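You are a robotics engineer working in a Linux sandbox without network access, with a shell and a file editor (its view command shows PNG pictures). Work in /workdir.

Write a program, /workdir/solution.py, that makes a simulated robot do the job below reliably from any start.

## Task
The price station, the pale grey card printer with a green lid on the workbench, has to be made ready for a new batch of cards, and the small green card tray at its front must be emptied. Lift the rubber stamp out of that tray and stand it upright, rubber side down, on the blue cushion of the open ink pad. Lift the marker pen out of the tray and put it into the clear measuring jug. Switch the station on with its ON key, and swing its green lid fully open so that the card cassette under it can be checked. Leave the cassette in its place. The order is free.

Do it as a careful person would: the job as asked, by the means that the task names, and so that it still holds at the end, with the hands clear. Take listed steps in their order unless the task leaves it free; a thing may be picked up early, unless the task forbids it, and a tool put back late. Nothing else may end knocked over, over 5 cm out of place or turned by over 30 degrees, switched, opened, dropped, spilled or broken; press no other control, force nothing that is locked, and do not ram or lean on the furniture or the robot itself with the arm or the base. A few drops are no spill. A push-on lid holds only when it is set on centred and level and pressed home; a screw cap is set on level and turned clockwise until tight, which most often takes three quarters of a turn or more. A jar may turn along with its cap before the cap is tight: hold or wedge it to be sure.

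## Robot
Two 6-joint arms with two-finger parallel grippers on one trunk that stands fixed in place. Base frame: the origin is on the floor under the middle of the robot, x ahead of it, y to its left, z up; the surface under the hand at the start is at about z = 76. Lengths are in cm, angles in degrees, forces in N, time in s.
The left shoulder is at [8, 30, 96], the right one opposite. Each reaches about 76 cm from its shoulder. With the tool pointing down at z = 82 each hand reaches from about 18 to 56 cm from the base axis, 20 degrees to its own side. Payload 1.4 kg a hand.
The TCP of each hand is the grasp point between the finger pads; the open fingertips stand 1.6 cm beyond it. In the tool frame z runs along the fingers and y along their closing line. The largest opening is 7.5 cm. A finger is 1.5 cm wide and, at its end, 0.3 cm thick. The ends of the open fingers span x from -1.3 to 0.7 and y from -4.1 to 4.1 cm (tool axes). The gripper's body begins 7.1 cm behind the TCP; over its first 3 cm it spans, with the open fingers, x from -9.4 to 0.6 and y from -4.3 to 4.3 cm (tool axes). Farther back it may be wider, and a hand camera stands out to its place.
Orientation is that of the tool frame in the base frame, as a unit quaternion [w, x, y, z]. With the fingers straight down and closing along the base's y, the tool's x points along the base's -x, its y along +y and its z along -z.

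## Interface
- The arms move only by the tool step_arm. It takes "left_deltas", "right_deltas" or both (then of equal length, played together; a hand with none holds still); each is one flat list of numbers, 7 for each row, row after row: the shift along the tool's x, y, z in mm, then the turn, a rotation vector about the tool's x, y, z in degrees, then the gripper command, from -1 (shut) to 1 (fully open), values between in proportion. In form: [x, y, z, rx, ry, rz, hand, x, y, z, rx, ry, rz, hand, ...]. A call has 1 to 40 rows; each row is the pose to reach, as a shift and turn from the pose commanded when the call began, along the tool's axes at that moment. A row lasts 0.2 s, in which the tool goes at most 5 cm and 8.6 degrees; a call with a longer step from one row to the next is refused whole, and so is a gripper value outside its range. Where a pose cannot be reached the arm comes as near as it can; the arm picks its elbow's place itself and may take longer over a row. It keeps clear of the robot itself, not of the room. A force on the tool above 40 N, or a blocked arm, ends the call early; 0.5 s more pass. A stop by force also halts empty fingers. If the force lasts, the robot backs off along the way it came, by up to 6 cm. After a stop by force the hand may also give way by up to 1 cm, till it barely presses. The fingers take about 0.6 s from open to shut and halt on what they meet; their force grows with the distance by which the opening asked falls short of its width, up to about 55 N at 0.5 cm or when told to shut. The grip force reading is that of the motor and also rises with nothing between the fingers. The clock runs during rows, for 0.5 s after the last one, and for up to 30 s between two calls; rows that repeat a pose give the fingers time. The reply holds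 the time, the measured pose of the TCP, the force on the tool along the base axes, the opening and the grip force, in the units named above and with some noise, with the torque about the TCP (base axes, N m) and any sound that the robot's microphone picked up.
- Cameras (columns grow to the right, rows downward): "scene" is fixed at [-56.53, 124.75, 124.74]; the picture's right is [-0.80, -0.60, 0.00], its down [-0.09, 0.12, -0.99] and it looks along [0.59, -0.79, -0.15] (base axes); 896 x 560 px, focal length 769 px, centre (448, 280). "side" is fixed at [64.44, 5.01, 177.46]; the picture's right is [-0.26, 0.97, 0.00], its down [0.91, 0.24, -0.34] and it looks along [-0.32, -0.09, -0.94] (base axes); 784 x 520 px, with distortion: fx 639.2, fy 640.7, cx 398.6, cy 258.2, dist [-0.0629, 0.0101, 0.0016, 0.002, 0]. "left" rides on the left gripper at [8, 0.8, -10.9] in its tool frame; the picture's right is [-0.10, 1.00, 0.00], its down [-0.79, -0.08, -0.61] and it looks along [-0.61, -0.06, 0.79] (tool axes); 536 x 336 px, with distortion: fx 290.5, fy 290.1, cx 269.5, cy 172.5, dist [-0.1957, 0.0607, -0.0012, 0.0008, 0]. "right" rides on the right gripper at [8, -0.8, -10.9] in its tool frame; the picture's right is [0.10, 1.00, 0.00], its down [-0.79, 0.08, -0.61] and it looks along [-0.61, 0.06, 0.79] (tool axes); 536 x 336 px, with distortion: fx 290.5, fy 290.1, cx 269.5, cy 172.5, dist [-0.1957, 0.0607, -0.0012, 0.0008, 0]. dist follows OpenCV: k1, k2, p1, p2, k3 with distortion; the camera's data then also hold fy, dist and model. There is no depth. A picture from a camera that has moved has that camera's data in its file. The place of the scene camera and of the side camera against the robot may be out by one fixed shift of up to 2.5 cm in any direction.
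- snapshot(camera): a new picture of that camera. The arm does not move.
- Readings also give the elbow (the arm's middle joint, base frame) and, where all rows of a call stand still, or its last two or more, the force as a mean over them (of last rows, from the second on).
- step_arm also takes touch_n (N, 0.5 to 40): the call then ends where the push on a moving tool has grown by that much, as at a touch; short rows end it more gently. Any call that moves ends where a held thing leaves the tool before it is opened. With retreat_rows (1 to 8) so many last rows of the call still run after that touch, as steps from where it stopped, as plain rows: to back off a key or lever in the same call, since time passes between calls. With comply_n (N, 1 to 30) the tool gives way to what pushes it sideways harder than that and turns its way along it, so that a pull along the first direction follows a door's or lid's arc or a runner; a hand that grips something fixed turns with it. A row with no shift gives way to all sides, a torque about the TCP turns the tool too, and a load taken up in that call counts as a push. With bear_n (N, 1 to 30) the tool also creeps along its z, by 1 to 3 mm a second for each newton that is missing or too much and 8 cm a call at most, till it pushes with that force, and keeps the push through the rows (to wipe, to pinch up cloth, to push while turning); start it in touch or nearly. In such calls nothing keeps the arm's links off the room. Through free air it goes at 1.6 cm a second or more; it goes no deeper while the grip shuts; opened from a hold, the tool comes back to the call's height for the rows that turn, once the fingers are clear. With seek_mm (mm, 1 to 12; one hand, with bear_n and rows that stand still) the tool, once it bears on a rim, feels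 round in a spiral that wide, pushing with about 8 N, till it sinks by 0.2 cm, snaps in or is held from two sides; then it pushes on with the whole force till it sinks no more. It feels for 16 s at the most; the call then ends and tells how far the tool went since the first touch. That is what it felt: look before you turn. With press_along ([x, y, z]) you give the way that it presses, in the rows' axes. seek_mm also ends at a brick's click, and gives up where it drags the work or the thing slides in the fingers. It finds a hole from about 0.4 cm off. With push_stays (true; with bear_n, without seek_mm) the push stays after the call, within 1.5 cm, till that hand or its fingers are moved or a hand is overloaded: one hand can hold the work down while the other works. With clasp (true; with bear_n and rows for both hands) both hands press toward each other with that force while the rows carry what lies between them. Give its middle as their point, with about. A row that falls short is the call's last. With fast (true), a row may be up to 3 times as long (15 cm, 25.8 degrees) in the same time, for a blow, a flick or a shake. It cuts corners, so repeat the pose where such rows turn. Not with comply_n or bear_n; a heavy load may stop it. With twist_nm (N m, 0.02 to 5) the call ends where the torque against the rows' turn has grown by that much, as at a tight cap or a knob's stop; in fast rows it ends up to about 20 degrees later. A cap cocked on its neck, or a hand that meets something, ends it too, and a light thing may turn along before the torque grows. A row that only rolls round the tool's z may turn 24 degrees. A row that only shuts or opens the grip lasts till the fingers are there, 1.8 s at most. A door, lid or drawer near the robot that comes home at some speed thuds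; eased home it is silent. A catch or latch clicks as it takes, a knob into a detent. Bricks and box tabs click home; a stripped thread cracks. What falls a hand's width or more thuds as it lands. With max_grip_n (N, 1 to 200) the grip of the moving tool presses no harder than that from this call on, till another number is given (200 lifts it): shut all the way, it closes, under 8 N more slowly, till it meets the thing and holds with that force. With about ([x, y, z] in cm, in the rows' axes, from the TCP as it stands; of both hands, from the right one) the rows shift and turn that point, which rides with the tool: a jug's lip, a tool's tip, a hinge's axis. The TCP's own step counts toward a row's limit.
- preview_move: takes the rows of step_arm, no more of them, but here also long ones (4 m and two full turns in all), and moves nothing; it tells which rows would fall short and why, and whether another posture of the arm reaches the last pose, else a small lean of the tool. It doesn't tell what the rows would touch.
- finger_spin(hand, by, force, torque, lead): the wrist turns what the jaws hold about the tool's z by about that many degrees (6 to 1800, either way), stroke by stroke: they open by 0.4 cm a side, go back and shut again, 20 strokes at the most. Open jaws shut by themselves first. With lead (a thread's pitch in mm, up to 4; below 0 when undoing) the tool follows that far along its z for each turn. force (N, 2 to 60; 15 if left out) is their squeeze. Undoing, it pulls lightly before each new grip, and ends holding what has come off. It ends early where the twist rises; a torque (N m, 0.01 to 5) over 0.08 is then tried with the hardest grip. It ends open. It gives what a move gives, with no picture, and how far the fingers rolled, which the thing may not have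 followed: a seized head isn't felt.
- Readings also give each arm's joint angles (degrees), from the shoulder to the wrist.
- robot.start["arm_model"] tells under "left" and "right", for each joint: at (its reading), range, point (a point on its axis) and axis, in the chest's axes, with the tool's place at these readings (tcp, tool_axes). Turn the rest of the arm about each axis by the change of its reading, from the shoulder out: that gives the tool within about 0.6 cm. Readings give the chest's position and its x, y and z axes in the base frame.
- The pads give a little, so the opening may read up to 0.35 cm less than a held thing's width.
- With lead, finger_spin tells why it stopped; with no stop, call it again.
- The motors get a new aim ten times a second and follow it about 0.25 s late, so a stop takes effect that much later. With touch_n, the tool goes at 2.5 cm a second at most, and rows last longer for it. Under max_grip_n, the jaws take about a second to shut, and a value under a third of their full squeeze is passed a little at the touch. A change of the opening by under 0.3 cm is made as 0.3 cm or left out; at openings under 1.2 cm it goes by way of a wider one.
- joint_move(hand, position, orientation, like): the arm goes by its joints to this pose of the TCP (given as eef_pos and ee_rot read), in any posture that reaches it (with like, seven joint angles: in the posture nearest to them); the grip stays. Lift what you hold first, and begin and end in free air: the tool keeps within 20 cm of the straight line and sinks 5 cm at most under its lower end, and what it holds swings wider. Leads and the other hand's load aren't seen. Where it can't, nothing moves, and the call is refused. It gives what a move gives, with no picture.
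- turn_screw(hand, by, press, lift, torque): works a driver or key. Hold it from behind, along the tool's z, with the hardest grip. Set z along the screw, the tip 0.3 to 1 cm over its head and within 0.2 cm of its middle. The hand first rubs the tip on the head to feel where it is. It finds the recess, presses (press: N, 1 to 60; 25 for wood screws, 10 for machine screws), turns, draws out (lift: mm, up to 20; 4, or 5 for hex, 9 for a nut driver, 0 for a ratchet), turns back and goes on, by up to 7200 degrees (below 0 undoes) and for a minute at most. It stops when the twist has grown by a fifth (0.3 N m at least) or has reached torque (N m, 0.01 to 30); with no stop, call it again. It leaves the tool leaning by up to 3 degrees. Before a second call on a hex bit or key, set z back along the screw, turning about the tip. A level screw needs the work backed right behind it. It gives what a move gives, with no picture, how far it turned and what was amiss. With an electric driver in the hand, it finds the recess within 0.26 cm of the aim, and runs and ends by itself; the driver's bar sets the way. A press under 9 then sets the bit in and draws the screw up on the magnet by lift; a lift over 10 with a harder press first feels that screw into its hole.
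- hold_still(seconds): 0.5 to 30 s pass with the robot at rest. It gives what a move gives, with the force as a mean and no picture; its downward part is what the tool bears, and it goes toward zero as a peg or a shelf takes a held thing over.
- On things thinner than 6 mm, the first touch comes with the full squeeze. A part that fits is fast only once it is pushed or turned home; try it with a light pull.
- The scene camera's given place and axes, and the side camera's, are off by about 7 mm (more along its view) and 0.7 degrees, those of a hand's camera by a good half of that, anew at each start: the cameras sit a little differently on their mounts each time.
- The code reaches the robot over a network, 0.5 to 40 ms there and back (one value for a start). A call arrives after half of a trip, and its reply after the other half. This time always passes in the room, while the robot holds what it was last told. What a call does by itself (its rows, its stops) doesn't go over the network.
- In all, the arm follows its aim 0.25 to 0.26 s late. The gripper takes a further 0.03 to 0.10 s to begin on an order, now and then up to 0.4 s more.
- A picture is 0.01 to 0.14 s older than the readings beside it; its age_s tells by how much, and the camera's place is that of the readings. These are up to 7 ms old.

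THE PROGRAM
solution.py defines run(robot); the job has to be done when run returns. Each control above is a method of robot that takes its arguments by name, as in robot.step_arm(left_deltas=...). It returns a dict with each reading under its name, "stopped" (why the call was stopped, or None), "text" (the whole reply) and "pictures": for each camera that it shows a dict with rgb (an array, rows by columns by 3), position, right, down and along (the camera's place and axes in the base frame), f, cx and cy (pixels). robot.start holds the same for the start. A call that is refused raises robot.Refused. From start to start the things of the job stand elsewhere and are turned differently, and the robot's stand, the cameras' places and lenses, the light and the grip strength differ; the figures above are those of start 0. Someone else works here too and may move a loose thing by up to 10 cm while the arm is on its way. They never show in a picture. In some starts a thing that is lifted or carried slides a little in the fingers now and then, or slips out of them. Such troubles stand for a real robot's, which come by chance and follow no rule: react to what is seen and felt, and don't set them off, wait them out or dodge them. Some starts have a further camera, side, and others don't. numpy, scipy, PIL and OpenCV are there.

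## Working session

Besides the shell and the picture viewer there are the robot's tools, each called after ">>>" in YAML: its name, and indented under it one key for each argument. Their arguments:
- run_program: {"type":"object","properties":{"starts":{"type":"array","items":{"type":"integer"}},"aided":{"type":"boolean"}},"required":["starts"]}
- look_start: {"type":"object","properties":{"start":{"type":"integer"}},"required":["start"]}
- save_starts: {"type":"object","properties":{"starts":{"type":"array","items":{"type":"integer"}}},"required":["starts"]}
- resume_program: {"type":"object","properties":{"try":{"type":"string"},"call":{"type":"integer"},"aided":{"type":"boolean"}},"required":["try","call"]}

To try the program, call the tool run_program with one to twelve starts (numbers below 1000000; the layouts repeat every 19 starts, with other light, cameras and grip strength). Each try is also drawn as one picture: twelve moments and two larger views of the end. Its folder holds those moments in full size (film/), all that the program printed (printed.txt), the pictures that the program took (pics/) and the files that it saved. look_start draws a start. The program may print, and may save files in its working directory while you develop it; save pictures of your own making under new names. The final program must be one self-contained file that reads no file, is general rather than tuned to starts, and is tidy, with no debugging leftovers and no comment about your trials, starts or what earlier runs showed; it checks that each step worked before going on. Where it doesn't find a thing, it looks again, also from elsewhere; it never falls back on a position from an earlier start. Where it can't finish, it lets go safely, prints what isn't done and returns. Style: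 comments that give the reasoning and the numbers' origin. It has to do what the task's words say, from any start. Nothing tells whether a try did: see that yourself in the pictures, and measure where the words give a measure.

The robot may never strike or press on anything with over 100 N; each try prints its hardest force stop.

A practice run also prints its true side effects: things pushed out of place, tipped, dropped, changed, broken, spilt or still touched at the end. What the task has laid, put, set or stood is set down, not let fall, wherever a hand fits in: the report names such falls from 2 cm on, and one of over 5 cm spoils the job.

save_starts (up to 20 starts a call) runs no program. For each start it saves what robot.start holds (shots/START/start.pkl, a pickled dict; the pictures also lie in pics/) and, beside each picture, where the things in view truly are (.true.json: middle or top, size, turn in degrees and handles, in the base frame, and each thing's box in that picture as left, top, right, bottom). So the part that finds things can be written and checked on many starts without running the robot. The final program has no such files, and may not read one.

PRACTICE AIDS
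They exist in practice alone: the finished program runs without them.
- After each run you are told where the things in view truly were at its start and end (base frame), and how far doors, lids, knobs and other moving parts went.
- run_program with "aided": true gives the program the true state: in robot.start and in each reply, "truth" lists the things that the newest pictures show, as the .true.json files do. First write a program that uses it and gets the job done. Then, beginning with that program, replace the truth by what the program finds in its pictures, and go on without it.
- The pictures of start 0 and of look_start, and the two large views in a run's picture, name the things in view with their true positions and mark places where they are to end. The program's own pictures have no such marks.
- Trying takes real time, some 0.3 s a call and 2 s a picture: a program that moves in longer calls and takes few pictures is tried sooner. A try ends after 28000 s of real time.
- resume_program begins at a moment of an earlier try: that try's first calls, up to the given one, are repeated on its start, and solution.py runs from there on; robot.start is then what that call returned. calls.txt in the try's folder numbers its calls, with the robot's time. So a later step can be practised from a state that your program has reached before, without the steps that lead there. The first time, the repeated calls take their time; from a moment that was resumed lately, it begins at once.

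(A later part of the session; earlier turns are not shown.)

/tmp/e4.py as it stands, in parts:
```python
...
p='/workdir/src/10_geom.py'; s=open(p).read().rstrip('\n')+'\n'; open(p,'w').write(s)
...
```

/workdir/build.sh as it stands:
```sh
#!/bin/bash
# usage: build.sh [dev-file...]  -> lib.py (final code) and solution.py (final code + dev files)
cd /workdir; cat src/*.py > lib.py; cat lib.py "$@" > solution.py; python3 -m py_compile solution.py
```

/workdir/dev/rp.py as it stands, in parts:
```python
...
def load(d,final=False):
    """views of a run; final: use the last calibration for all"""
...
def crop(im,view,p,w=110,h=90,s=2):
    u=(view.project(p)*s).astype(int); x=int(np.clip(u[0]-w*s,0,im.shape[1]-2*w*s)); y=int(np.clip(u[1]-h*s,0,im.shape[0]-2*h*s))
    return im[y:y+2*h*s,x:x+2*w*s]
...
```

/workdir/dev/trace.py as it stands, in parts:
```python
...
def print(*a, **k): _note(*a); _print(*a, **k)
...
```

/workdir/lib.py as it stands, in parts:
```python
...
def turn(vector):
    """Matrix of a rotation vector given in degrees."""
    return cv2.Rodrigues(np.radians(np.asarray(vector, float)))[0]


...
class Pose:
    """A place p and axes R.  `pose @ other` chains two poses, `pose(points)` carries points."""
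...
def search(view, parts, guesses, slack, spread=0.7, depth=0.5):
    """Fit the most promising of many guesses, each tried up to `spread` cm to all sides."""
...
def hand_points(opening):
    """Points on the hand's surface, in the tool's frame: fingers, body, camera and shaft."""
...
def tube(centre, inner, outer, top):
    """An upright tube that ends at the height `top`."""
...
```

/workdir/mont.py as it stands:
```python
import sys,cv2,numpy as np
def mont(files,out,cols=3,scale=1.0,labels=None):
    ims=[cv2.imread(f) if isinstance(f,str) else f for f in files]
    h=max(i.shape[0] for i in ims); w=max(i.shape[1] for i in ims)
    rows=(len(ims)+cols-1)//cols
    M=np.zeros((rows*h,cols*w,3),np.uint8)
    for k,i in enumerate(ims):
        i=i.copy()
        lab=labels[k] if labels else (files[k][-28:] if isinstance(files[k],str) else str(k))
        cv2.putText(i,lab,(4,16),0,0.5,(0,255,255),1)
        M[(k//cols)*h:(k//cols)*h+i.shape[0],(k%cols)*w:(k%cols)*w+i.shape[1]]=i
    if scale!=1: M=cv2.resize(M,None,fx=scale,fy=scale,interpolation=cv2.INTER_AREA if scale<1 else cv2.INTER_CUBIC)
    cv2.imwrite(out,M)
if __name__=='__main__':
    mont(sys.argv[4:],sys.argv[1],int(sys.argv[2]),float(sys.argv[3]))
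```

View /workdir/runs/028_start31/film.png

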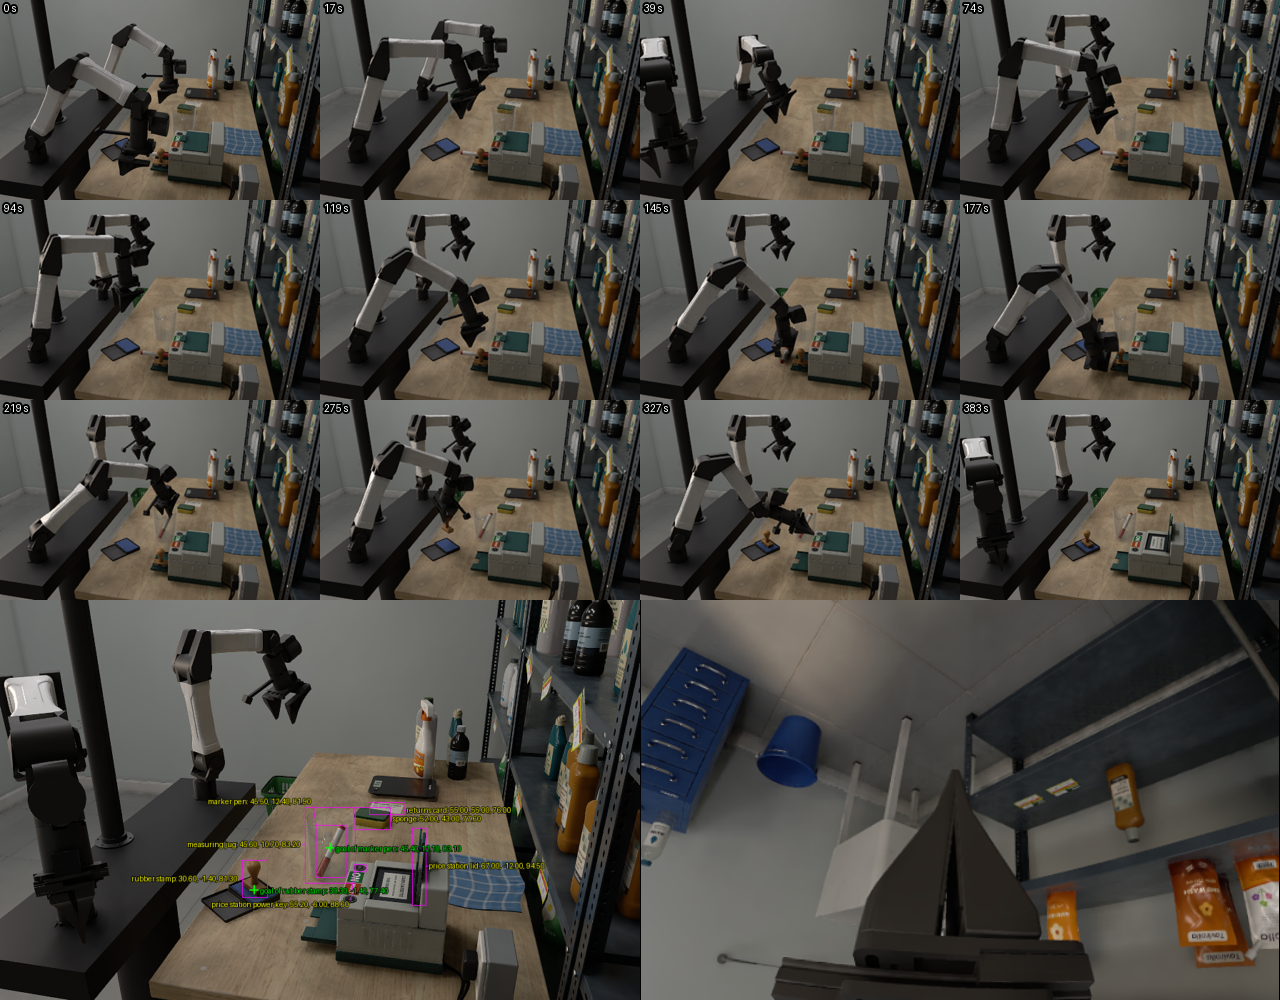

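```bash
cd /workdir/runs; for s in 28 31; do echo == $s; cat 028_start$s/trace.txt; done; for s in 27 29 30 32; do grep calibrated 028_start$s/trace.txt; done; ls 028_start31 028_start31/film
```

```text
== 28
32 calibrated 55.7 -17.0 75.8 0.5 -0.1 0.2 -0.1 -0.8 0.1 0.1 | 0.0 -0.6 0.0 -1.3 -0.0 0.8
35 spot rubber stamp v6 True 49.5 -19.3 78.1 1.5 0.7
39 spot ink pad v7 False False
43 spot ink pad v8 False False
47 spot ink pad v9 True 29.9 25.2 77.3 0.7 0.3
51 spot marker pen v10 True 46.3 -13.5 79.2 0.8 0.1
51 spot measuring jug v10 False False
55 spot measuring jug v11 True 51.4 11.9 75.9 0.0 0.1
55 arrived marker pen False -5.1 -25.4 3.3
63 plan marker pen 0.63 right -2.9 0.0 1.0 43.0 -6.0 76.8 36.0
68 spot marker pen v14 True 46.4 -13.5 79.4 0.7 0.6
73 took marker pen 1.61
76 load -3.0 -0.0 0.7 -0.4 160.5 -0.0 1.61
83 lowered 43.0 -6.0 76.8 0
86 spot marker pen v16 True 43.2 -5.6 76.8 36.5 0.1
86 spot measuring jug v16 True 51.7 12.0 76.0 -0.0 0.1
86 arrived marker pen False -8.5 -17.6 0.9
86 plan marker pen 0.71 left -5.5 0.0 0.9 None
91 spot marker pen v17 True 43.1 -5.6 77.0 36.0 0.2
96 took marker pen 1.61
100 spot measuring jug v18 False False
103 spot measuring jug v19 True 53.2 4.8 76.1 0.0 0.4
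107 load -5.5 -0.0 0.8 170.9 -0.0 56.1 1.61
110 spot measuring jug v21 False False
113 spot measuring jug v22 True 53.0 4.8 76.1 0.0 0.5
117 load -5.5 0.0 0.7 170.3 -0.1 57.3 1.61
125 lowered 53.0 4.8 83.5 0
128 spot marker pen v24 True 53.2 4.4 81.6 116.8 49.5
128 spot measuring jug v24 True 52.9 4.6 75.8 -0.0 0.1
128 arrived marker pen True 0.3 -0.3 5.8
132 spot rubber stamp v25 True 49.7 -19.2 78.1 1.5 0.9
132 spot ink pad v25 False False
136 spot ink pad v26 True 30.0 25.1 77.1 0.5 0.8
136 arrived rubber stamp False 19.3 -44.5 1.3
136 plan rubber stamp 0.40 right -0.3 -0.3 5.9 None
141 spot rubber stamp v27 True 49.4 -19.5 78.3 -1.4 1.1
150 took rubber stamp 3.04
154 spot ink pad v28 False False
157 spot ink pad v29 True 30.5 25.0 78.1 0.9 1.2
160 load -0.4 -0.2 5.9 -42.9 132.0 15.8 3.04
170 lowered 30.5 25.0 78.1 0.1
175 spot rubber stamp v31 True 29.8 25.4 77.3 8.6 0.4
175 spot ink pad v31 True 29.9 25.2 77.3 0.5 1.2
175 arrived rubber stamp True -0.1 0.3 -0.0
180 station v32 55.9 -16.9 76.2 0.7
180 on False 0
187 station v33 56.0 -16.9 76.2 0.7
187 on True 1
190 station v34 55.7 -17.0 76.2 0.3
190 lid False
194 station v35 56.1 -16.9 75.9 0.4
210 raised
213 station v36 55.7 -17.0 76.1 0.3
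213 lid True
217 spot marker pen v37 True 53.2 4.3 81.4 117.6 47.7
217 spot measuring jug v37 True 52.9 4.6 75.8 -0.0 0.1
217 arrived marker pen True 0.4 -0.4 5.6
220 spot rubber stamp v38 True 29.9 25.5 77.2 8.9 0.4
220 spot ink pad v38 True 29.9 25.2 77.3 0.9 1.0
220 arrived rubber stamp True -0.0 0.3 -0.1
Done: the pen is in the jug, the stamp is on the ink pad, the station is on and its lid is open.
== 31
32 calibrated 54.9 -12.7 76.0 -0.9 0.5 -1.5 1.8 -2.4 -2.2 1.5 | -1.2 2.3 -2.2 4.3 0.6 -3.3
35 spot rubber stamp v6 True 48.8 -14.9 78.0 0.2 1.2
39 spot ink pad v7 True 29.5 -1.6 77.0 140.8 0.4
43 spot marker pen v8 True 45.6 -9.1 79.2 -0.4 0.2
43 spot measuring jug v8 False False
47 spot measuring jug v9 True 44.8 11.5 76.0 0.0 0.1
47 arrived marker pen False 0.8 -20.6 3.3
55 plan marker pen 0.66 right -2.9 0.0 1.0 40.0 -6.0 76.8 90.0
60 spot marker pen v12 True 45.4 -9.1 79.1 -0.7 0.3
68 took marker pen 1.59
71 load -2.7 -0.0 1.1 0.1 160.3 -0.2 1.58
78 lowered 40.0 -6.0 76.8 0.20077502727508545
81 spot marker pen v14 True 40.1 -5.4 76.8 89.5 0.1
81 spot measuring jug v14 False False
85 spot measuring jug v15 True 45.1 11.4 75.8 -0.0 0.1
85 arrived marker pen False -5.0 -16.8 1.0
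85 plan marker pen 0.65 right -5.5 0.0 0.9 None
90 spot marker pen v16 True 40.0 -5.8 76.6 89.8 0.1
96 took marker pen 1.59
100 spot measuring jug v17 False False
103 spot measuring jug v18 True 45.0 11.3 75.7 -0.0 0.1
107 load -5.3 0.0 0.9 -170.7 -0.1 -56.8 1.59
115 lowered 44.9 11.2 83.1 0
119 spot marker pen v20 True 45.4 11.6 81.7 -119.0 48.8
119 spot measuring jug v20 True 45.2 11.4 75.8 -0.0 0.1
119 arrived marker pen True 0.3 0.2 5.9
123 spot rubber stamp v21 True 48.8 -14.9 77.8 0.3 1.5
123 spot ink pad v21 False False
126 spot ink pad v22 True 29.8 -1.0 77.6 141.5 0.8
126 arrived rubber stamp False -23.5 -1.0 0.3
126 plan rubber stamp 0.95 right -0.5 0.0 6.0 None
130 spot rubber stamp v23 True 48.6 -15.4 78.1 -0.9 1.5
134 took rubber stamp 3.04
138 spot ink pad v24 False False
141 spot ink pad v25 True 30.0 -1.6 77.7 140.8 0.7
144 load -0.3 -0.1 5.9 1.1 148.5 0.1 3.04
153 lowered 30.0 -1.6 77.7 0.0
156 spot rubber stamp v27 True 30.2 -0.9 77.4 140.0 0.5
156 spot ink pad v27 True 29.8 -1.1 77.7 141.2 1.0
156 arrived rubber stamp True -0.2 -0.4 -0.3
160 station v28 54.9 -13.0 75.7 -1.1
160 on False 0
167 station v29 54.9 -13.0 75.8 -1.0
167 on True 1
170 station v30 54.9 -13.1 75.9 -1.2
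170 lid False
174 station v31 54.6 -12.8 76.1 -1.9
189 raised
192 station v32 55.0 -13.1 75.8 -1.4
192 lid True
196 spot marker pen v33 True 45.5 11.7 81.9 -119.9 49.0
196 spot measuring jug v33 True 45.2 11.4 76.0 -0.0 0.1
196 arrived marker pen True 0.3 0.3 5.9
200 spot rubber stamp v34 True 30.2 -0.8 77.2 140.7 1.2
200 spot ink pad v34 True 29.8 -1.0 77.6 141.3 1.3
200 arrived rubber stamp True -0.2 -0.4 -0.4
Done: the pen is in the jug, the stamp is on the ink pad, the station is on and its lid is open.
32 calibrated 60.1 -12.1 75.8 -0.5 1.0 0.2 -0.6 -0.1 2.1 -4.2 | -0.5 0.2 -0.2 0.7 -0.4 1.2
32 calibrated 55.6 -16.7 75.9 0.4 -0.1 1.1 -1.4 0.7 1.0 -3.9 | 0.3 -1.4 1.2 -2.5 -0.2 1.1
32 calibrated 50.7 -16.7 76.0 0.5 -0.4 2.4 -2.7 2.0 1.5 -6.1 | 0.7 -2.4 2.1 -3.6 0.2 3.2
32 calibrated 60.5 -16.6 75.8 1.2 0.1 0.5 -0.8 0.2 0.3 -0.6 | 0.5 -1.0 0.9 -1.7 0.2 -2.7
028_start31:
calls.txt
film
film.png
log.pkl
pics
printed.txt
solution.py
trace.txt

028_start31/film:
00_0s.png
01_17s.png
02_39s.png
03_74s.png
04_94s.png
05_119s.png
06_145s.png
07_177s.png
08_219s.png
09_275s.png
10_327s.png
11_383s.png
```

```bash
cd /workdir/dev; cat rp.py | head -40; cat > t_near.py <<'E'
# nearest approach of either hand (all commanded rows, by measured end poses) to the jug's start place, before the first take
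import sys,pickle,numpy as np
sys.path.insert(0,'/workdir')
from lib import *
for a in sys.argv[1:]:
    d,x,y=a.split(':'); L=pickle.load(open(f'/workdir/runs/{d}/log.pkl','rb')); c=np.array([float(x),float(y),76])
    prev={h:Pose(L['start'][h+'_eef_pos'],Rotation.from_quat(np.roll(L['start'][h+'_ee_rot'],-1)).as_matrix()) for h in('left','right')}
    ob=tube(c,-1,6.3,90.5)
    for n,k,kw,r in L['calls']:
        for h in prev:
            if h+'_deltas' in kw:
                rows=np.array(kw[h+'_deltas']).reshape(-1,7)
                P=[prev[h]@Pose(q[:3]/10,turn(q[3:6])) for q in rows]
                m=min(ob(p(hand_points(7.5))).min() for p in P)
                if m<6 and n<100: print(d,n,h,'t',r['clock'],'nearest %.1f'%m)
            prev[h]=Pose(r[h+'_eef_pos'],Rotation.from_quat(np.roll(r[h+'_ee_rot'],-1)).as_matrix())
E
python3 t_near.py 028_start31:54.2:12.9 028_start28:52.8:11.6
python3 - <<'E'
from PIL import Image
fs=['00_0s','01_17s','02_39s','03_74s','04_94s','05_119s']
ims=[Image.open(f'/workdir/runs/028_start31/film/{f}.png') for f in fs]
w,h=ims[0].size; print(w,h)
o=Image.new('RGB',(3*480,2*420))
for i,m in enumerate(ims): o.paste(m.crop((int(w*.28),int(h*.3),int(w*.78),h)).resize((480,420)),(i%3*480,i//3*420))
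o.save('/workdir/v/a.png')
E
```

```text
import sys; sys.path.insert(0,'/workdir')
from lib import *
import lib,pickle,glob,time
from mont import mont
np.set_printoptions(precision=2,suppress=True,linewidth=170)
class Fake: pass
def load(d,final=False):
    """views of a run; final: use the last calibration for all"""
    L=pickle.load(open(f'/workdir/runs/{d}/log.pkl','rb')); r=Fake(); r.start=L['start']; b=Bench(r); V=[]
    b.station=Pose(*L['station']) if L['station'] else None
    for e in L['views']:
        a=b.left if e['hand']=='left' else b.right
        a.note(e['reply']); a.errors=L['errors'][e['hand']] if final else e['errors']; a.mount_error=e['mount']; a.bench=e['bench']
        rgb=cv2.imdecode(e['png'],1); v=a.view_of({**e['picture'],'rgb':rgb}); v.raw=rgb; v.hand=e['hand']; v.tool=a.pose; v.truth=e['truth']; v.call=e['call']; v.opening=a.opening; v.reply=e['reply']; V.append(v)
    return b,V
def truth_pose(b,T,name):
    K=np.r_[np.array(T['price station lid']['centre'][:2])-[6.8,0],76]; M=b.station@Pose(-K)
    if name=='pad': t=T['pad']; return M@Pose.level(*t['top'],t['yaw'])
    if name=='jug': t=T['measuring jug']; return M@Pose(np.r_[t['centre'][:2],76]-1.35*rot(Z,t['yaw'])@X,rot(Z,t['yaw']))
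    if name=='pen': t=T['marker pen']; return M@Pose.level(*t['centre'],t['yaw'])
    if name=='stamp': t=T['rubber stamp']; return M@Pose.level(*t['centre'][:2],t['foot_top_z'][0],t['yaw'])
def draw(view,parts=None,pose=None,im=None,s=2,gain=True):
    if im is None:
        raw=view.raw.astype('f4'); raw=(raw*(min(2,110/raw[:150].mean()) if gain else 1)).clip(0,255).astype('u1')
        im=cv2.resize(raw[...,::-1],None,fx=s,fy=s,interpolation=cv2.INTER_CUBIC)
    if parts is not None:
        P,px,n,ok=view.edges(parts,pose,2)
        for u,o in zip(view.project(pose(P)),ok): cv2.circle(im,tuple((u*s+(s-1)/2).round().astype(int)),max(1,s//2) if s>1 else 0,(0,255,0) if o else (255,0,255),-1)
    return im
def crop(im,view,p,w=110,h=90,s=2):
    u=(view.project(p)*s).astype(int); x=int(np.clip(u[0]-w*s,0,im.shape[1]-2*w*s)); y=int(np.clip(u[1]-h*s,0,im.shape[0]-2*h*s))
    return im[y:y+2*h*s,x:x+2*w*s]
if __name__=='__main__':
    b,V=load(sys.argv[1]); ids=list(map(int,sys.argv[2:])) or range(len(V))
    mont([draw(V[i],s=1) for i in ids],'/workdir/v/a.png',3 if len(ids)<=12 else 4,1 if len(ids)<=12 else .75,labels=[f'{i} {V[i].hand} c{V[i].call}' for i in ids])
028_start31 32 left t 51.3 nearest 4.5
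028_start28 32 left t 49.7 nearest 4.3
028_start28 89 left t 180.6 nearest 3.6
640 400
```

View /workdir/v/a.png

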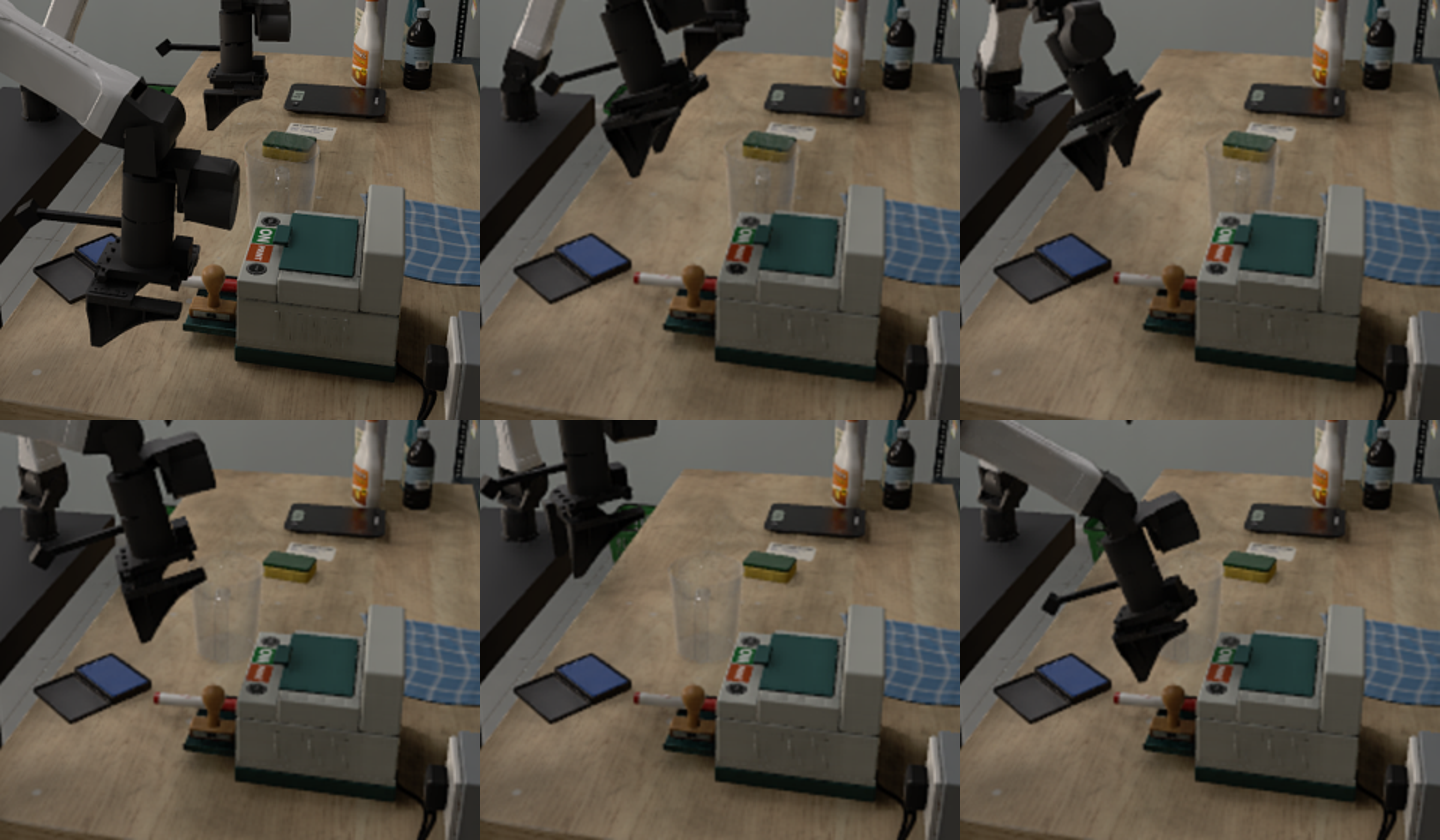

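>>> run_program:
  starts: [33,34,35,36,37,38,39,40]

```text
start 33: the program ran to its end; ended at 447 s after 231 calls; force stops 0; side effects: none; picture: runs/029_start33/film.png
truly, at the start (base frame, cm): rubber stamp middle [49.0, -19.5, 82.3], turned 0.0 degrees; pad top [28.6, 31.1, 77.4], turned 151.0 degrees; marker pen middle [46.0, -13.8, 79.3], turned 0.0 degrees; measuring jug middle [52.9, 22.3, 83.2], turned 157.0 degrees; price station power key middle [55.2, -11.0, 88.6], slid to -0.0 (shut 0.0, open 0.2); price station lid middle [62.0, -17.0, 89.7], turned to -0.0 degrees (shut 0.0, open 92.0); ink pad middle [26.9, 27.9, 76.8], turned 151.0 degrees; price station print key middle [55.2, -23.0, 88.6], slid to -0.0 (shut 0.0, open 0.2); sponge middle [52.0, 38.0, 77.6]; card cassette middle [63.0, -17.0, 87.5], turned -90.0 degrees; price station middle [59.3, -16.9, 85.2], turned -90.0 degrees; returns card middle [55.0, 50.0, 76.0], turned -5.0 degrees; price station plug middle [77.8, -32.5, 84.8], turned -90.0 degrees; price station cord middle [75.7, -28.1, 77.5]; kitchen scale middle [59.0, 66.0, 76.9], turned -90.0 degrees
truly, at the end (base frame, cm): rubber stamp middle [28.7, 31.1, 81.3], turned -29.0 degrees; pad top [28.6, 31.1, 77.4], turned 151.0 degrees; marker pen middle [54.9, 20.4, 82.7], turned -61.0 degrees; measuring jug middle [52.9, 22.2, 83.2], turned 157.0 degrees; price station power key middle [55.3, -11.0, 88.6], slid to -0.0 (shut 0.0, open 0.2); price station lid middle [67.1, -17.0, 94.5], turned to 92.0 degrees (shut 0.0, open 92.0); ink pad middle [26.9, 27.9, 76.8], turned 151.0 degrees; kitchen scale tare button middle [50.4, 60.5, 77.9], slid to -0.0 (shut 0.0, open 0.2); sponge middle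 [52.0, 38.0, 77.6]; returns card middle [55.0, 50.0, 76.0], turned -5.0 degrees
truly, parts that move: price station power key slides from 0 (shut) to 2 (open) mm: -0 at the start, -0 to -0 on the way, -0 at the end; price station lid turns from 0 (shut) to 92 (open) degrees: -0 at the start, -0 to 92 on the way, 92 at the end; price station print key slides from 0 (shut) to 2 (open) mm: -0 at the start, -0 to -0 on the way, -0 at the end; kitchen scale tare button slides from 0 (shut) to 2 (open) mm: -0 at the start, -0 to -0 on the way, -0 at the end; middle workbench drawer slides from 0 (shut) to 475 (open) mm: 0 at the start, 0 to 0 on the way, 0 at the end
Done: the pen is in the jug, the stamp is on the ink pad, the station is on and its lid is open.
presses 1
calls 231 views 41 real s 505 cpu 36

start 34: the program ran to its end; ended at 372 s after 190 calls; force stops 0; side effects: none; picture: runs/029_start34/film.png
truly, at the start (base frame, cm): rubber stamp middle [49.0, -14.5, 82.3], turned 0.0 degrees; pad top [32.2, 15.0, 77.4], turned 72.0 degrees; marker pen middle [46.0, -8.8, 79.3], turned 0.0 degrees; measuring jug middle [54.3, 14.1, 83.2], turned -7.0 degrees; price station power key middle [55.2, -6.0, 88.6], slid to -0.0 (shut 0.0, open 0.2); price station lid middle [62.0, -12.0, 89.7], turned to -0.0 degrees (shut 0.0, open 92.0); price station print key middle [55.2, -18.0, 88.6], slid to -0.0 (shut 0.0, open 0.2); sponge middle [52.0, 43.0, 77.6]; ink pad middle [28.8, 16.1, 76.8], turned 72.0 degrees; price station middle [59.3, -11.9, 85.2], turned -90.0 degrees; returns card middle [55.0, 55.0, 76.0], turned -5.0 degrees; price station plug middle [77.8, -27.5, 84.8], turned -90.0 degrees; kitchen scale tare button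 middle [50.4, 65.5, 77.9], slid to -0.0 (shut 0.0, open 0.2); price station cord middle [75.7, -23.1, 77.5]; cleaning cloth middle [78.9, 15.6, 76.1], its own corners [[66.4, 28.7, 76.1], [65.5, 5.0, 76.3], [89.8, 3.6, 76.1], [90.7, 27.3, 76.2]], 100% lying open
truly, at the end (base frame, cm): rubber stamp middle [32.4, 15.2, 81.3], turned 72.0 degrees; pad top [32.2, 15.0, 77.4], turned 72.0 degrees; marker pen middle [53.5, 14.3, 81.9], turned 117.0 degrees; measuring jug middle [54.3, 14.1, 83.2], turned -7.0 degrees; price station power key middle [55.3, -6.0, 88.6], slid to -0.0 (shut 0.0, open 0.2); price station lid middle [67.0, -12.0, 94.5], turned to 92.0 degrees (shut 0.0, open 92.0); kitchen scale tare button middle [50.4, 65.5, 77.9], slid to -0.0 (shut 0.0, open 0.2); sponge middle [52.0, 43.0, 77.6]; returns card middle [55.0, 55.0, 76.0], turned -5.0 degrees
truly, parts that move: price station power key slides from 0 (shut) to 2 (open) mm: -0 at the start, -0 to -0 on the way, -0 at the end; price station lid turns from 0 (shut) to 92 (open) degrees: -0 at the start, -0 to 92 on the way, 92 at the end; price station print key slides from 0 (shut) to 2 (open) mm: -0 at the start, -0 to -0 on the way, -0 at the end; kitchen scale tare button slides from 0 (shut) to 2 (open) mm: -0 at the start, -0 to -0 on the way, -0 at the end
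Done: the pen is in the jug, the stamp is on the ink pad, the station is on and its lid is open.
presses 1
calls 190 views 33 real s 432 cpu 28

start 35: the program ran to its end; ended at 387 s after 203 calls; force stops 0; side effects: none; picture: runs/029_start35/film.png
truly, at the start (base frame, cm): rubber stamp middle [49.0, -14.5, 82.3], turned 0.0 degrees; pad top [34.8, 22.6, 77.4], turned 176.0 degrees; marker pen middle [46.0, -8.8, 79.3], turned 0.0 degrees; measuring jug middle [54.7, 22.6, 83.2], turned -167.0 degrees; price station power key middle [55.2, -6.0, 88.6], slid to -0.0 (shut 0.0, open 0.2); price station lid middle [62.0, -12.0, 89.7], turned to -0.0 degrees (shut 0.0, open 92.0); ink pad middle [34.6, 19.0, 76.8], turned 176.0 degrees; price station print key middle [55.2, -18.0, 88.6], slid to -0.0 (shut 0.0, open 0.2); sponge middle [52.0, 43.0, 77.6]; price station middle [59.3, -11.9, 85.2], turned -90.0 degrees; returns card middle [55.0, 55.0, 76.0], turned -5.0 degrees; price station plug middle [77.8, -27.5, 84.8], turned -90.0 degrees; price station cord middle [75.7, -23.1, 77.5]; kitchen scale tare button middle [50.4, 65.5, 77.9], slid to -0.0 (shut 0.0, open 0.2); cleaning cloth middle [78.9, 15.6, 76.1], its own corners [[66.4, 28.7, 76.1], [65.5, 5.0, 76.3], [89.8, 3.6, 76.1], [90.7, 27.3, 76.2]], 100% lying open
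truly, at the end (base frame, cm): rubber stamp middle [35.7, 23.1, 81.3], turned 2.0 degrees; pad top [34.8, 22.6, 77.4], turned 176.0 degrees; marker pen middle [56.4, 22.7, 81.9], turned 124.0 degrees; measuring jug middle [54.7, 22.5, 83.2], turned -167.0 degrees; price station power key middle [55.2, -6.0, 88.6], slid to -0.0 (shut 0.0, open 0.2); price station lid middle [67.0, -12.0, 94.5], turned to 92.0 degrees (shut 0.0, open 92.0); kitchen scale tare button middle [50.4, 65.5, 77.9], slid to -0.0 (shut 0.0, open 0.2); sponge middle [52.0, 43.0, 77.6]; returns card middle [55.0, 55.0, 76.0], turned -5.0 degrees; ink pad middle [34.6, 19.0, 76.8], turned 176.0 degrees
truly, parts that move: price station power key slides from 0 (shut) to 2 (open) mm: -0 at the start, -0 to -0 on the way, -0 at the end; price station lid turns from 0 (shut) to 92 (open) degrees: -0 at the start, -0 to 92 on the way, 92 at the end; price station print key slides from 0 (shut) to 2 (open) mm: -0 at the start, -0 to -0 on the way, -0 at the end; kitchen scale tare button slides from 0 (shut) to 2 (open) mm: -0 at the start, -0 to -0 on the way, -0 at the end; right workbench drawer slides from 0 (shut) to 475 (open) mm: 0 at the start, 0 to 0 on the way, 0 at the end
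Done: the pen is in the jug, the stamp is on the ink pad, the station is on and its lid is open.
presses 1
calls 203 views 35 real s 448 cpu 27

start 36: the program ran to its end; ended at 396 s after 203 calls; force stops 0; side effects: none; picture: runs/029_start36/film.png
truly, at the start (base frame, cm): rubber stamp middle [49.0, -9.5, 82.3], turned 0.0 degrees; pad top [27.1, 12.9, 77.4], turned 8.0 degrees; marker pen middle [46.0, -3.8, 79.3], turned 0.0 degrees; measuring jug middle [45.9, 13.6, 83.2], turned -18.0 degrees; price station power key middle [55.2, -1.0, 88.6], slid to -0.0 (shut 0.0, open 0.2); price station lid middle [62.0, -7.0, 89.7], turned to -0.0 degrees (shut 0.0, open 92.0); price station print key middle [55.2, -13.0, 88.6], slid to -0.0 (shut 0.0, open 0.2); ink pad middle [26.6, 16.5, 76.8], turned 8.0 degrees; sponge middle [52.0, 48.0, 77.6]; price station middle [59.3, -6.9, 85.2], turned -90.0 degrees; returns card middle [55.0, 60.0, 76.0], turned -5.0 degrees; price station plug middle [77.8, -22.5, 84.8], turned -90.0 degrees; price station cord middle [75.7, -18.1, 77.5]; cleaning cloth middle [78.9, 20.6, 76.1], its own corners [[66.4, 33.7, 76.1], [65.5, 10.0, 76.3], [89.8, 8.6, 76.1], [90.7, 32.3, 76.2]], 100% lying open; kitchen scale tare button middle [50.4, 70.5, 77.9], slid to -0.0 (shut 0.0, open 0.2)
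truly, at the end (base frame, cm): rubber stamp middle [26.9, 12.7, 81.3], turned 8.0 degrees; pad top [27.1, 12.9, 77.4], turned 8.0 degrees; marker pen middle [44.2, 14.6, 81.9], turned -119.0 degrees; measuring jug middle [45.9, 13.7, 83.2], turned -18.0 degrees; price station power key middle [55.3, -1.0, 88.6], slid to -0.0 (shut 0.0, open 0.2); price station lid middle [67.0, -7.0, 94.5], turned to 92.0 degrees (shut 0.0, open 92.0); sponge middle [52.0, 48.0, 77.6]; kitchen scale tare button middle [50.4, 70.5, 77.9], slid to -0.0 (shut 0.0, open 0.2); returns card middle [55.0, 60.0, 76.0], turned -5.0 degrees
truly, parts that move: price station power key slides from 0 (shut) to 2 (open) mm: -0 at the start, -0 to -0 on the way, -0 at the end; price station lid turns from 0 (shut) to 92 (open) degrees: -0 at the start, -0 to 92 on the way, 92 at the end; price station print key slides from 0 (shut) to 2 (open) mm: -0 at the start, -0 to -0 on the way, -0 at the end; kitchen scale tare button slides from 0 (shut) to 2 (open) mm: -0 at the start, -0 to -0 on the way, -0 at the end; right workbench drawer slides from 0 (shut) to 475 (open) mm: 0 at the start, 0 to 0 on the way, 0 at the end; middle workbench drawer slides from 0 (shut) to 475 (open) mm: 0 at the start, 0 to 0 on the way, 0 at the end
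Done: the pen is in the jug, the stamp is on the ink pad, the station is on and its lid is open.
presses 1
calls 203 views 34 real s 441 cpu 28

start 37: the program ran to its end; ended at 388 s after 200 calls; force stops 0; side effects: none; picture: runs/029_start37/film.png
truly, at the start (base frame, cm): rubber stamp middle [44.0, -19.5, 82.3], turned 0.0 degrees; pad top [22.0, 20.5, 77.4], turned -153.0 degrees; marker pen middle [41.0, -13.8, 79.3], turned 0.0 degrees; measuring jug middle [51.9, 6.3, 83.2], turned 108.0 degrees; price station power key middle [50.2, -11.0, 88.6], slid to -0.0 (shut 0.0, open 0.2); price station lid middle [57.0, -17.0, 89.7], turned to -0.0 degrees (shut 0.0, open 92.0); price station print key middle [50.2, -23.0, 88.6], slid to -0.0 (shut 0.0, open 0.2); sponge middle [47.0, 38.0, 77.6]; card cassette middle [58.0, -17.0, 87.5], turned -90.0 degrees; ink pad middle [23.7, 17.3, 76.8], turned -153.0 degrees; price station middle [54.3, -16.9, 85.2], turned -90.0 degrees; returns card middle [50.0, 50.0, 76.0], turned -5.0 degrees; price station plug middle [72.8, -32.5, 84.8], turned -90.0 degrees; price station cord middle [70.7, -28.1, 77.5]; kitchen scale middle [54.0, 66.0, 76.9], turned -90.0 degrees; cleaning cloth middle [73.9, 10.6, 76.1], its own corners [[61.4, 23.7, 76.1], [60.5, 0.0, 76.3], [84.8, -1.4, 76.1], [85.7, 22.3, 76.2]], 100% lying open
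truly, at the end (base frame, cm): rubber stamp middle [22.2, 21.0, 81.3], turned 27.0 degrees; pad top [22.0, 20.5, 77.4], turned -153.0 degrees; marker pen middle [53.2, 5.0, 81.9], turned 119.0 degrees; measuring jug middle [51.9, 6.3, 83.2], turned 108.0 degrees; price station power key middle [50.2, -11.0, 88.6], slid to -0.0 (shut 0.0, open 0.2); price station lid middle [62.0, -17.0, 94.5], turned to 92.0 degrees (shut 0.0, open 92.0); returns card middle [50.0, 50.0, 76.0], turned -5.0 degrees; sponge middle [47.0, 38.0, 77.6]; kitchen scale middle [54.0, 66.0, 76.9], turned -90.0 degrees; price station print key middle [50.2, -23.0, 88.6], slid to -0.0 (shut 0.0, open 0.2)
truly, parts that move: price station power key slides from 0 (shut) to 2 (open) mm: -0 at the start, -0 to -0 on the way, -0 at the end; price station lid turns from 0 (shut) to 92 (open) degrees: -0 at the start, -0 to 92 on the way, 92 at the end; price station print key slides from 0 (shut) to 2 (open) mm: -0 at the start, -0 to -0 on the way, -0 at the end; kitchen scale tare button slides from 0 (shut) to 2 (open) mm: -0 at the start, -0 to -0 on the way, -0 at the end
Done: the pen is in the jug, the stamp is on the ink pad, the station is on and its lid is open.
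presses 1
calls 200 views 36 real s 432 cpu 31

start 38: the program ran to its end; ended at 375 s after 193 calls; force stops 0; side effects: none; picture: runs/029_start38/film.png
truly, at the start (base frame, cm): rubber stamp middle [49.0, -14.5, 82.3], turned 0.0 degrees; pad top [30.2, 5.0, 77.4], turned 30.0 degrees; marker pen middle [46.0, -8.8, 79.3], turned 0.0 degrees; measuring jug middle [53.5, 13.9, 83.2], turned -77.0 degrees; price station power key middle [55.2, -6.0, 88.6], slid to -0.0 (shut 0.0, open 0.2); price station lid middle [62.0, -12.0, 89.7], turned to -0.0 degrees (shut 0.0, open 92.0); price station print key middle [55.2, -18.0, 88.6], slid to -0.0 (shut 0.0, open 0.2); sponge middle [52.0, 43.0, 77.6]; ink pad middle [28.4, 8.1, 76.8], turned 30.0 degrees; card cassette middle [63.0, -12.0, 87.5], turned -90.0 degrees; price station middle [59.3, -11.9, 85.2], turned -90.0 degrees; returns card middle [55.0, 55.0, 76.0], turned -5.0 degrees; price station plug middle [77.8, -27.5, 84.8], turned -90.0 degrees; kitchen scale tare button middle [50.4, 65.5, 77.9], slid to -0.0 (shut 0.0, open 0.2); price station cord middle [75.7, -23.1, 77.5]; cleaning cloth middle [78.9, 15.6, 76.1], its own corners [[66.4, 28.7, 76.1], [65.5, 5.0, 76.3], [89.8, 3.6, 76.1], [90.7, 27.3, 76.2]], 100% lying open
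truly, at the end (base frame, cm): rubber stamp middle [30.1, 4.6, 81.3], turned 30.0 degrees; pad top [30.2, 5.0, 77.4], turned 30.0 degrees; marker pen middle [52.7, 23.5, 82.6], turned -63.0 degrees; measuring jug middle [51.9, 22.9, 83.2], turned -75.0 degrees; price station power key middle [55.2, -6.0, 88.6], slid to -0.0 (shut 0.0, open 0.2); price station lid middle [67.0, -12.0, 94.5], turned to 92.0 degrees (shut 0.0, open 92.0); kitchen scale tare button middle [50.4, 65.5, 77.9], slid to -0.0 (shut 0.0, open 0.2); sponge middle [52.0, 43.0, 77.6]; returns card middle [55.0, 55.0, 76.0], turned -5.0 degrees
truly, parts that move: price station power key slides from 0 (shut) to 2 (open) mm: -0 at the start, -0 to -0 on the way, -0 at the end; price station lid turns from 0 (shut) to 92 (open) degrees: -0 at the start, -0 to 92 on the way, 92 at the end; price station print key slides from 0 (shut) to 2 (open) mm: -0 at the start, -0 to -0 on the way, -0 at the end; kitchen scale tare button slides from 0 (shut) to 2 (open) mm: -0 at the start, -0 to -0 on the way, -0 at the end
Done: the pen is in the jug, the stamp is on the ink pad, the station is on and its lid is open.
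presses 1
calls 193 views 34 real s 417 cpu 27

start 39: the program ran to its end; ended at 375 s after 195 calls; force stops 0; side effects: none; picture: runs/029_start39/film.png
truly, at the start (base frame, cm): rubber stamp middle [49.0, -9.5, 82.3], turned 0.0 degrees; pad top [32.1, 13.0, 77.4], turned 72.0 degrees; marker pen middle [46.0, -3.8, 79.3], turned 0.0 degrees; measuring jug middle [52.0, 33.0, 83.2], turned 150.0 degrees; price station power key middle [55.2, -1.0, 88.6], slid to -0.0 (shut 0.0, open 0.2); price station lid middle [62.0, -7.0, 89.7], turned to -0.0 degrees (shut 0.0, open 92.0); ink pad middle [28.6, 14.1, 76.8], turned 72.0 degrees; price station print key middle [55.2, -13.0, 88.6], slid to -0.0 (shut 0.0, open 0.2); sponge middle [52.0, 48.0, 77.6]; price station middle [59.3, -6.9, 85.2], turned -90.0 degrees; returns card middle [55.0, 60.0, 76.0], turned -5.0 degrees; price station plug middle [77.8, -22.5, 84.8], turned -90.0 degrees; price station cord middle [75.7, -18.1, 77.5]; cleaning cloth middle [78.9, 20.6, 76.1], its own corners [[66.4, 33.7, 76.1], [65.5, 10.0, 76.3], [89.8, 8.6, 76.1], [90.7, 32.3, 76.2]], 100% lying open; kitchen scale tare button middle [50.4, 70.5, 77.9], slid to -0.0 (shut 0.0, open 0.2)
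truly, at the end (base frame, cm): rubber stamp middle [31.9, 12.7, 81.3], turned 72.0 degrees; pad top [32.1, 13.0, 77.4], turned 72.0 degrees; marker pen middle [53.8, 31.9, 81.6], turned -30.0 degrees; measuring jug middle [52.0, 33.0, 83.2], turned 150.0 degrees; price station power key middle [55.2, -1.0, 88.6], slid to -0.0 (shut 0.0, open 0.2); price station lid middle [67.0, -7.0, 94.5], turned to 92.0 degrees (shut 0.0, open 92.0); sponge middle [52.0, 48.0, 77.6]; kitchen scale tare button middle [50.4, 70.5, 77.9], slid to -0.0 (shut 0.0, open 0.2); returns card middle [55.0, 60.0, 76.0], turned -5.0 degrees
truly, parts that move: price station power key slides from 0 (shut) to 2 (open) mm: -0 at the start, -0 to -0 on the way, -0 at the end; price station lid turns from 0 (shut) to 92 (open) degrees: -0 at the start, -0 to 92 on the way, 92 at the end; price station print key slides from 0 (shut) to 2 (open) mm: -0 at the start, -0 to -0 on the way, -0 at the end; kitchen scale tare button slides from 0 (shut) to 2 (open) mm: -0 at the start, -0 to -0 on the way, -0 at the end
Done: the pen is in the jug, the stamp is on the ink pad, the station is on and its lid is open.
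presses 1
calls 195 views 34 real s 425 cpu 28

start 40: the program ran to its end; ended at 379 s after 203 calls; force stops 0; side effects: none; picture: runs/029_start40/film.png
truly, at the start (base frame, cm): rubber stamp middle [49.0, -14.5, 82.3], turned 0.0 degrees; pad top [29.5, 22.4, 77.4], turned 139.0 degrees; marker pen middle [46.0, -8.8, 79.3], turned 0.0 degrees; measuring jug middle [49.8, 27.3, 83.2], turned 46.0 degrees; price station power key middle [55.2, -6.0, 88.6], slid to -0.0 (shut 0.0, open 0.2); price station lid middle [62.0, -12.0, 89.7], turned to -0.0 degrees (shut 0.0, open 92.0); ink pad middle [27.1, 19.7, 76.8], turned 139.0 degrees; price station print key middle [55.2, -18.0, 88.6], slid to -0.0 (shut 0.0, open 0.2); sponge middle [52.0, 43.0, 77.6]; card cassette middle [63.0, -12.0, 87.5], turned -90.0 degrees; price station middle [59.3, -11.9, 85.2], turned -90.0 degrees; returns card middle [55.0, 55.0, 76.0], turned -5.0 degrees; price station plug middle [77.8, -27.5, 84.8], turned -90.0 degrees; price station cord middle [75.7, -23.1, 77.5]; kitchen scale tare button middle [50.4, 65.5, 77.9], slid to -0.0 (shut 0.0, open 0.2)
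truly, at the end (base frame, cm): rubber stamp middle [29.7, 22.2, 81.3], turned 139.0 degrees; pad top [29.5, 22.4, 77.4], turned 139.0 degrees; marker pen middle [49.0, 26.0, 81.9], turned -21.0 degrees; measuring jug middle [49.8, 27.3, 83.2], turned 46.0 degrees; price station power key middle [55.2, -6.0, 88.6], slid to -0.0 (shut 0.0, open 0.2); price station lid middle [67.0, -12.0, 94.5], turned to 92.0 degrees (shut 0.0, open 92.0); kitchen scale tare button middle [50.4, 65.5, 77.9], slid to -0.0 (shut 0.0, open 0.2); sponge middle [52.0, 43.0, 77.6]; returns card middle [55.0, 55.0, 76.0], turned -5.0 degrees; ink pad middle [27.1, 19.7, 76.8], turned 139.0 degrees
truly, parts that move: price station power key slides from 0 (shut) to 2 (open) mm: -0 at the start, -0 to -0 on the way, -0 at the end; price station lid turns from 0 (shut) to 92 (open) degrees: -0 at the start, -0 to 92 on the way, 92 at the end; price station print key slides from 0 (shut) to 2 (open) mm: -0 at the start, -0 to -0 on the way, -0 at the end; kitchen scale tare button slides from 0 (shut) to 2 (open) mm: -0 at the start, -0 to -0 on the way, -0 at the end
Done: the pen is in the jug, the stamp is on the ink pad, the station is on and its lid is open.
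presses 1
calls 203 views 35 real s 428 cpu 27
```

```bash
cd /workdir/dev; cat > t_clicks.py <<'E'
import sys,pickle,glob,re
for d in sorted(glob.glob('/workdir/runs/02[89]_start*')):
    L=pickle.load(open(d+'/log.pkl','rb')); T=open(d+'/trace.txt').read().split('\n')
    marks=[t for t in T if re.search(r' (on|lid|raised)\b',t) and t[:1].isdigit()]
    heard=[(n,l.strip()[:70]) for n,k,kw,r in L['calls'] for l in r.get('text','').split('\n') if 'heard' in l]
    fmax=max(max(sum(x*x for x in r[h+'_ft_force'])**.5 for h in('left','right')) for n,k,kw,r in L['calls'])
    print(d[-7:],marks,heard,'fmax %.0f'%fmax)
E
python3 t_clicks.py
python3 - <<'E'
import sys,glob,pickle,re; sys.path.insert(0,'/workdir')
import cv2,numpy as np
ims=[]
for d in sorted(glob.glob('/workdir/runs/02[89]_start*')):
    L=pickle.load(open(d+'/log.pkl','rb')); T=open(d+'/trace.txt').read().split('\n')
    i=[k for k,t in enumerate(T) if ' on True' in t][0]; v=int(re.search(r'v(\d+)',T[i-1]).group(1))
    im=cv2.imdecode(L['views'][v]['png'],1)[...,::-1].copy(); im=cv2.resize(im,None,fx=.6,fy=.6,interpolation=cv2.INTER_AREA); cv2.putText(im,d[-2:],(4,18),0,.6,(0,255,255),2); ims.append(im)
ims+= [ims[0]*0]*(16-len(ims))
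cv2.imwrite('/workdir/v/a.png',np.vstack([np.hstack(ims[i:i+4]) for i in range(0,16,4)]))
E
```

```text
start27 ['158 on False 0', '165 on True 1', '168 lid False', '186 raised', '189 lid True'] [(162, 'heard: click')] fmax 14
start28 ['180 on False 0', '187 on True 1', '190 lid False', '210 raised', '213 lid True'] [(184, 'heard: click')] fmax 12
start29 ['159 on False 0', '166 on True 1', '169 lid False', '188 raised', '191 lid True'] [(163, 'heard: click')] fmax 16
start30 ['158 on False 0', '165 on True 1', '168 lid False', '187 raised', '190 lid True'] [(162, 'heard: click')] fmax 15
start31 ['160 on False 0', '167 on True 1', '170 lid False', '189 raised', '192 lid True'] [(164, 'heard: click')] fmax 13
start32 ['191 on False 0', '197 on True 1', '200 lid False', '220 raised', '223 lid True'] [(194, 'heard: click')] fmax 15
start33 ['192 on False 0', '198 on True 1', '201 lid False', '220 raised', '223 lid True'] [(195, 'heard: click')] fmax 14
start34 ['151 on False 0', '157 on True 1', '160 lid False', '179 raised', '182 lid True'] [(154, 'heard: click')] fmax 12
start35 ['161 on False 0', '167 on True 1', '170 lid False', '189 raised', '192 lid True'] [(164, 'heard: click')] fmax 12
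start36 ['163 on False 0', '169 on True 1', '172 lid False', '192 raised', '195 lid True'] [(166, 'heard: click')] fmax 15
start37 ['162 on False 0', '169 on True 1', '172 lid False', '189 raised', '192 lid True'] [(166, 'heard: click')] fmax 11
start38 ['152 on False 0', '158 on True 1', '161 lid False', '182 raised', '185 lid True'] [(155, 'heard: click')] fmax 10
start39 ['155 on False 0', '162 on True 1', '165 lid False', '184 raised', '187 lid True'] [(159, 'heard: click')] fmax 14
start40 ['164 on False 0', '170 on True 1', '173 lid False', '192 raised', '195 lid True'] [(167, 'heard: click')] fmax 13
```

View /workdir/v/a.png

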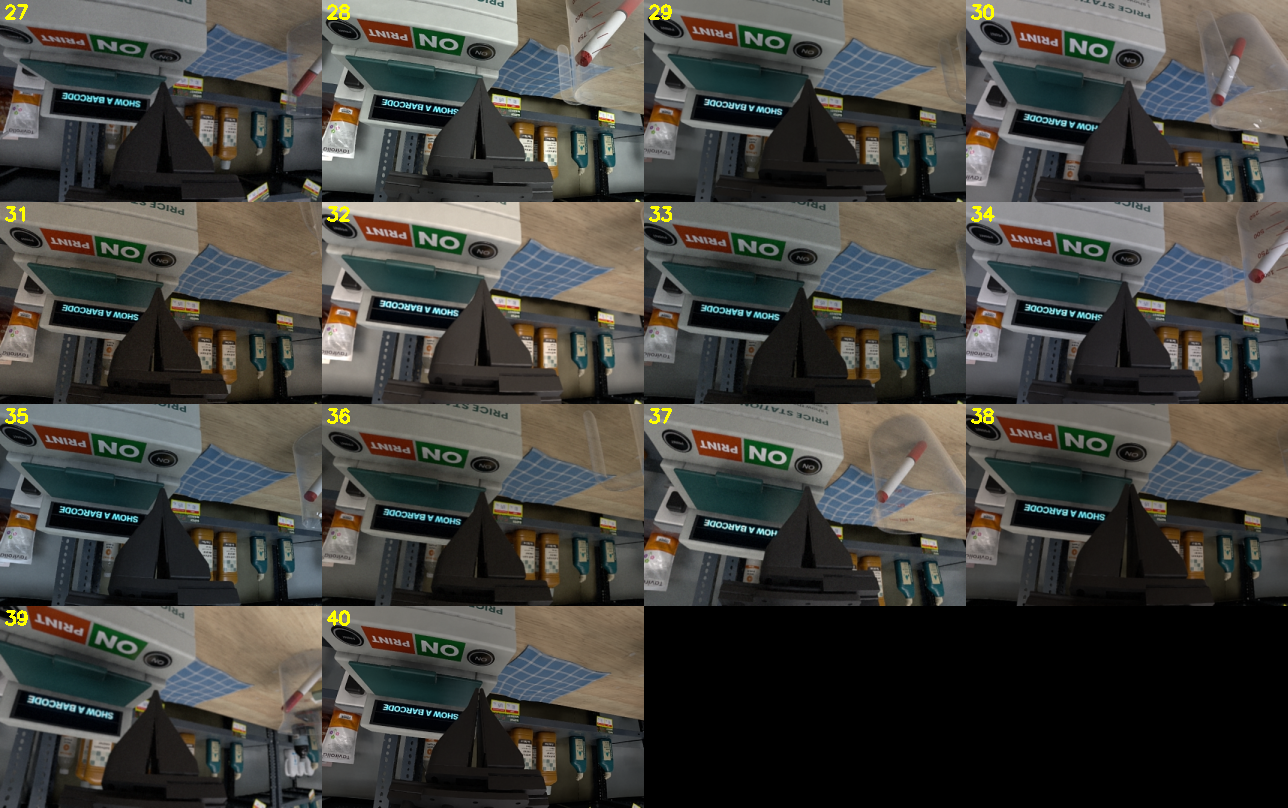

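```bash
cd /workdir; ./build.sh && cmp lib.py solution.py && wc -l solution.py; grep -nE "open\(|pickle|truth|import |print\(" solution.py; grep -niE "trial|start [0-9]|earlier|run [0-9]|layout|debug" solution.py; awk 'length>120' solution.py | wc -l; md5sum solution.py; cp solution.py solution_final_a.py
```

```text
1504 solution.py
7:import contextlib
8:import copy
9:import itertools
10:from collections import namedtuple
12:import cv2
13:import numpy as np
14:from scipy.optimize import least_squares
15:from scipy.spatial.transform import Rotation
1389:    def lid_is_open(self):
1457:                print(f"Looking again: {trouble}.")
1502:        print(f"Not done: could not {name}, because {reason}.")
1504:        print("Done: the pen is in the jug, the stamp is on the ink pad, the station is on and its lid is open.")
0
713854ff4cb25a0840ce29a660cb4234  solution.py
```

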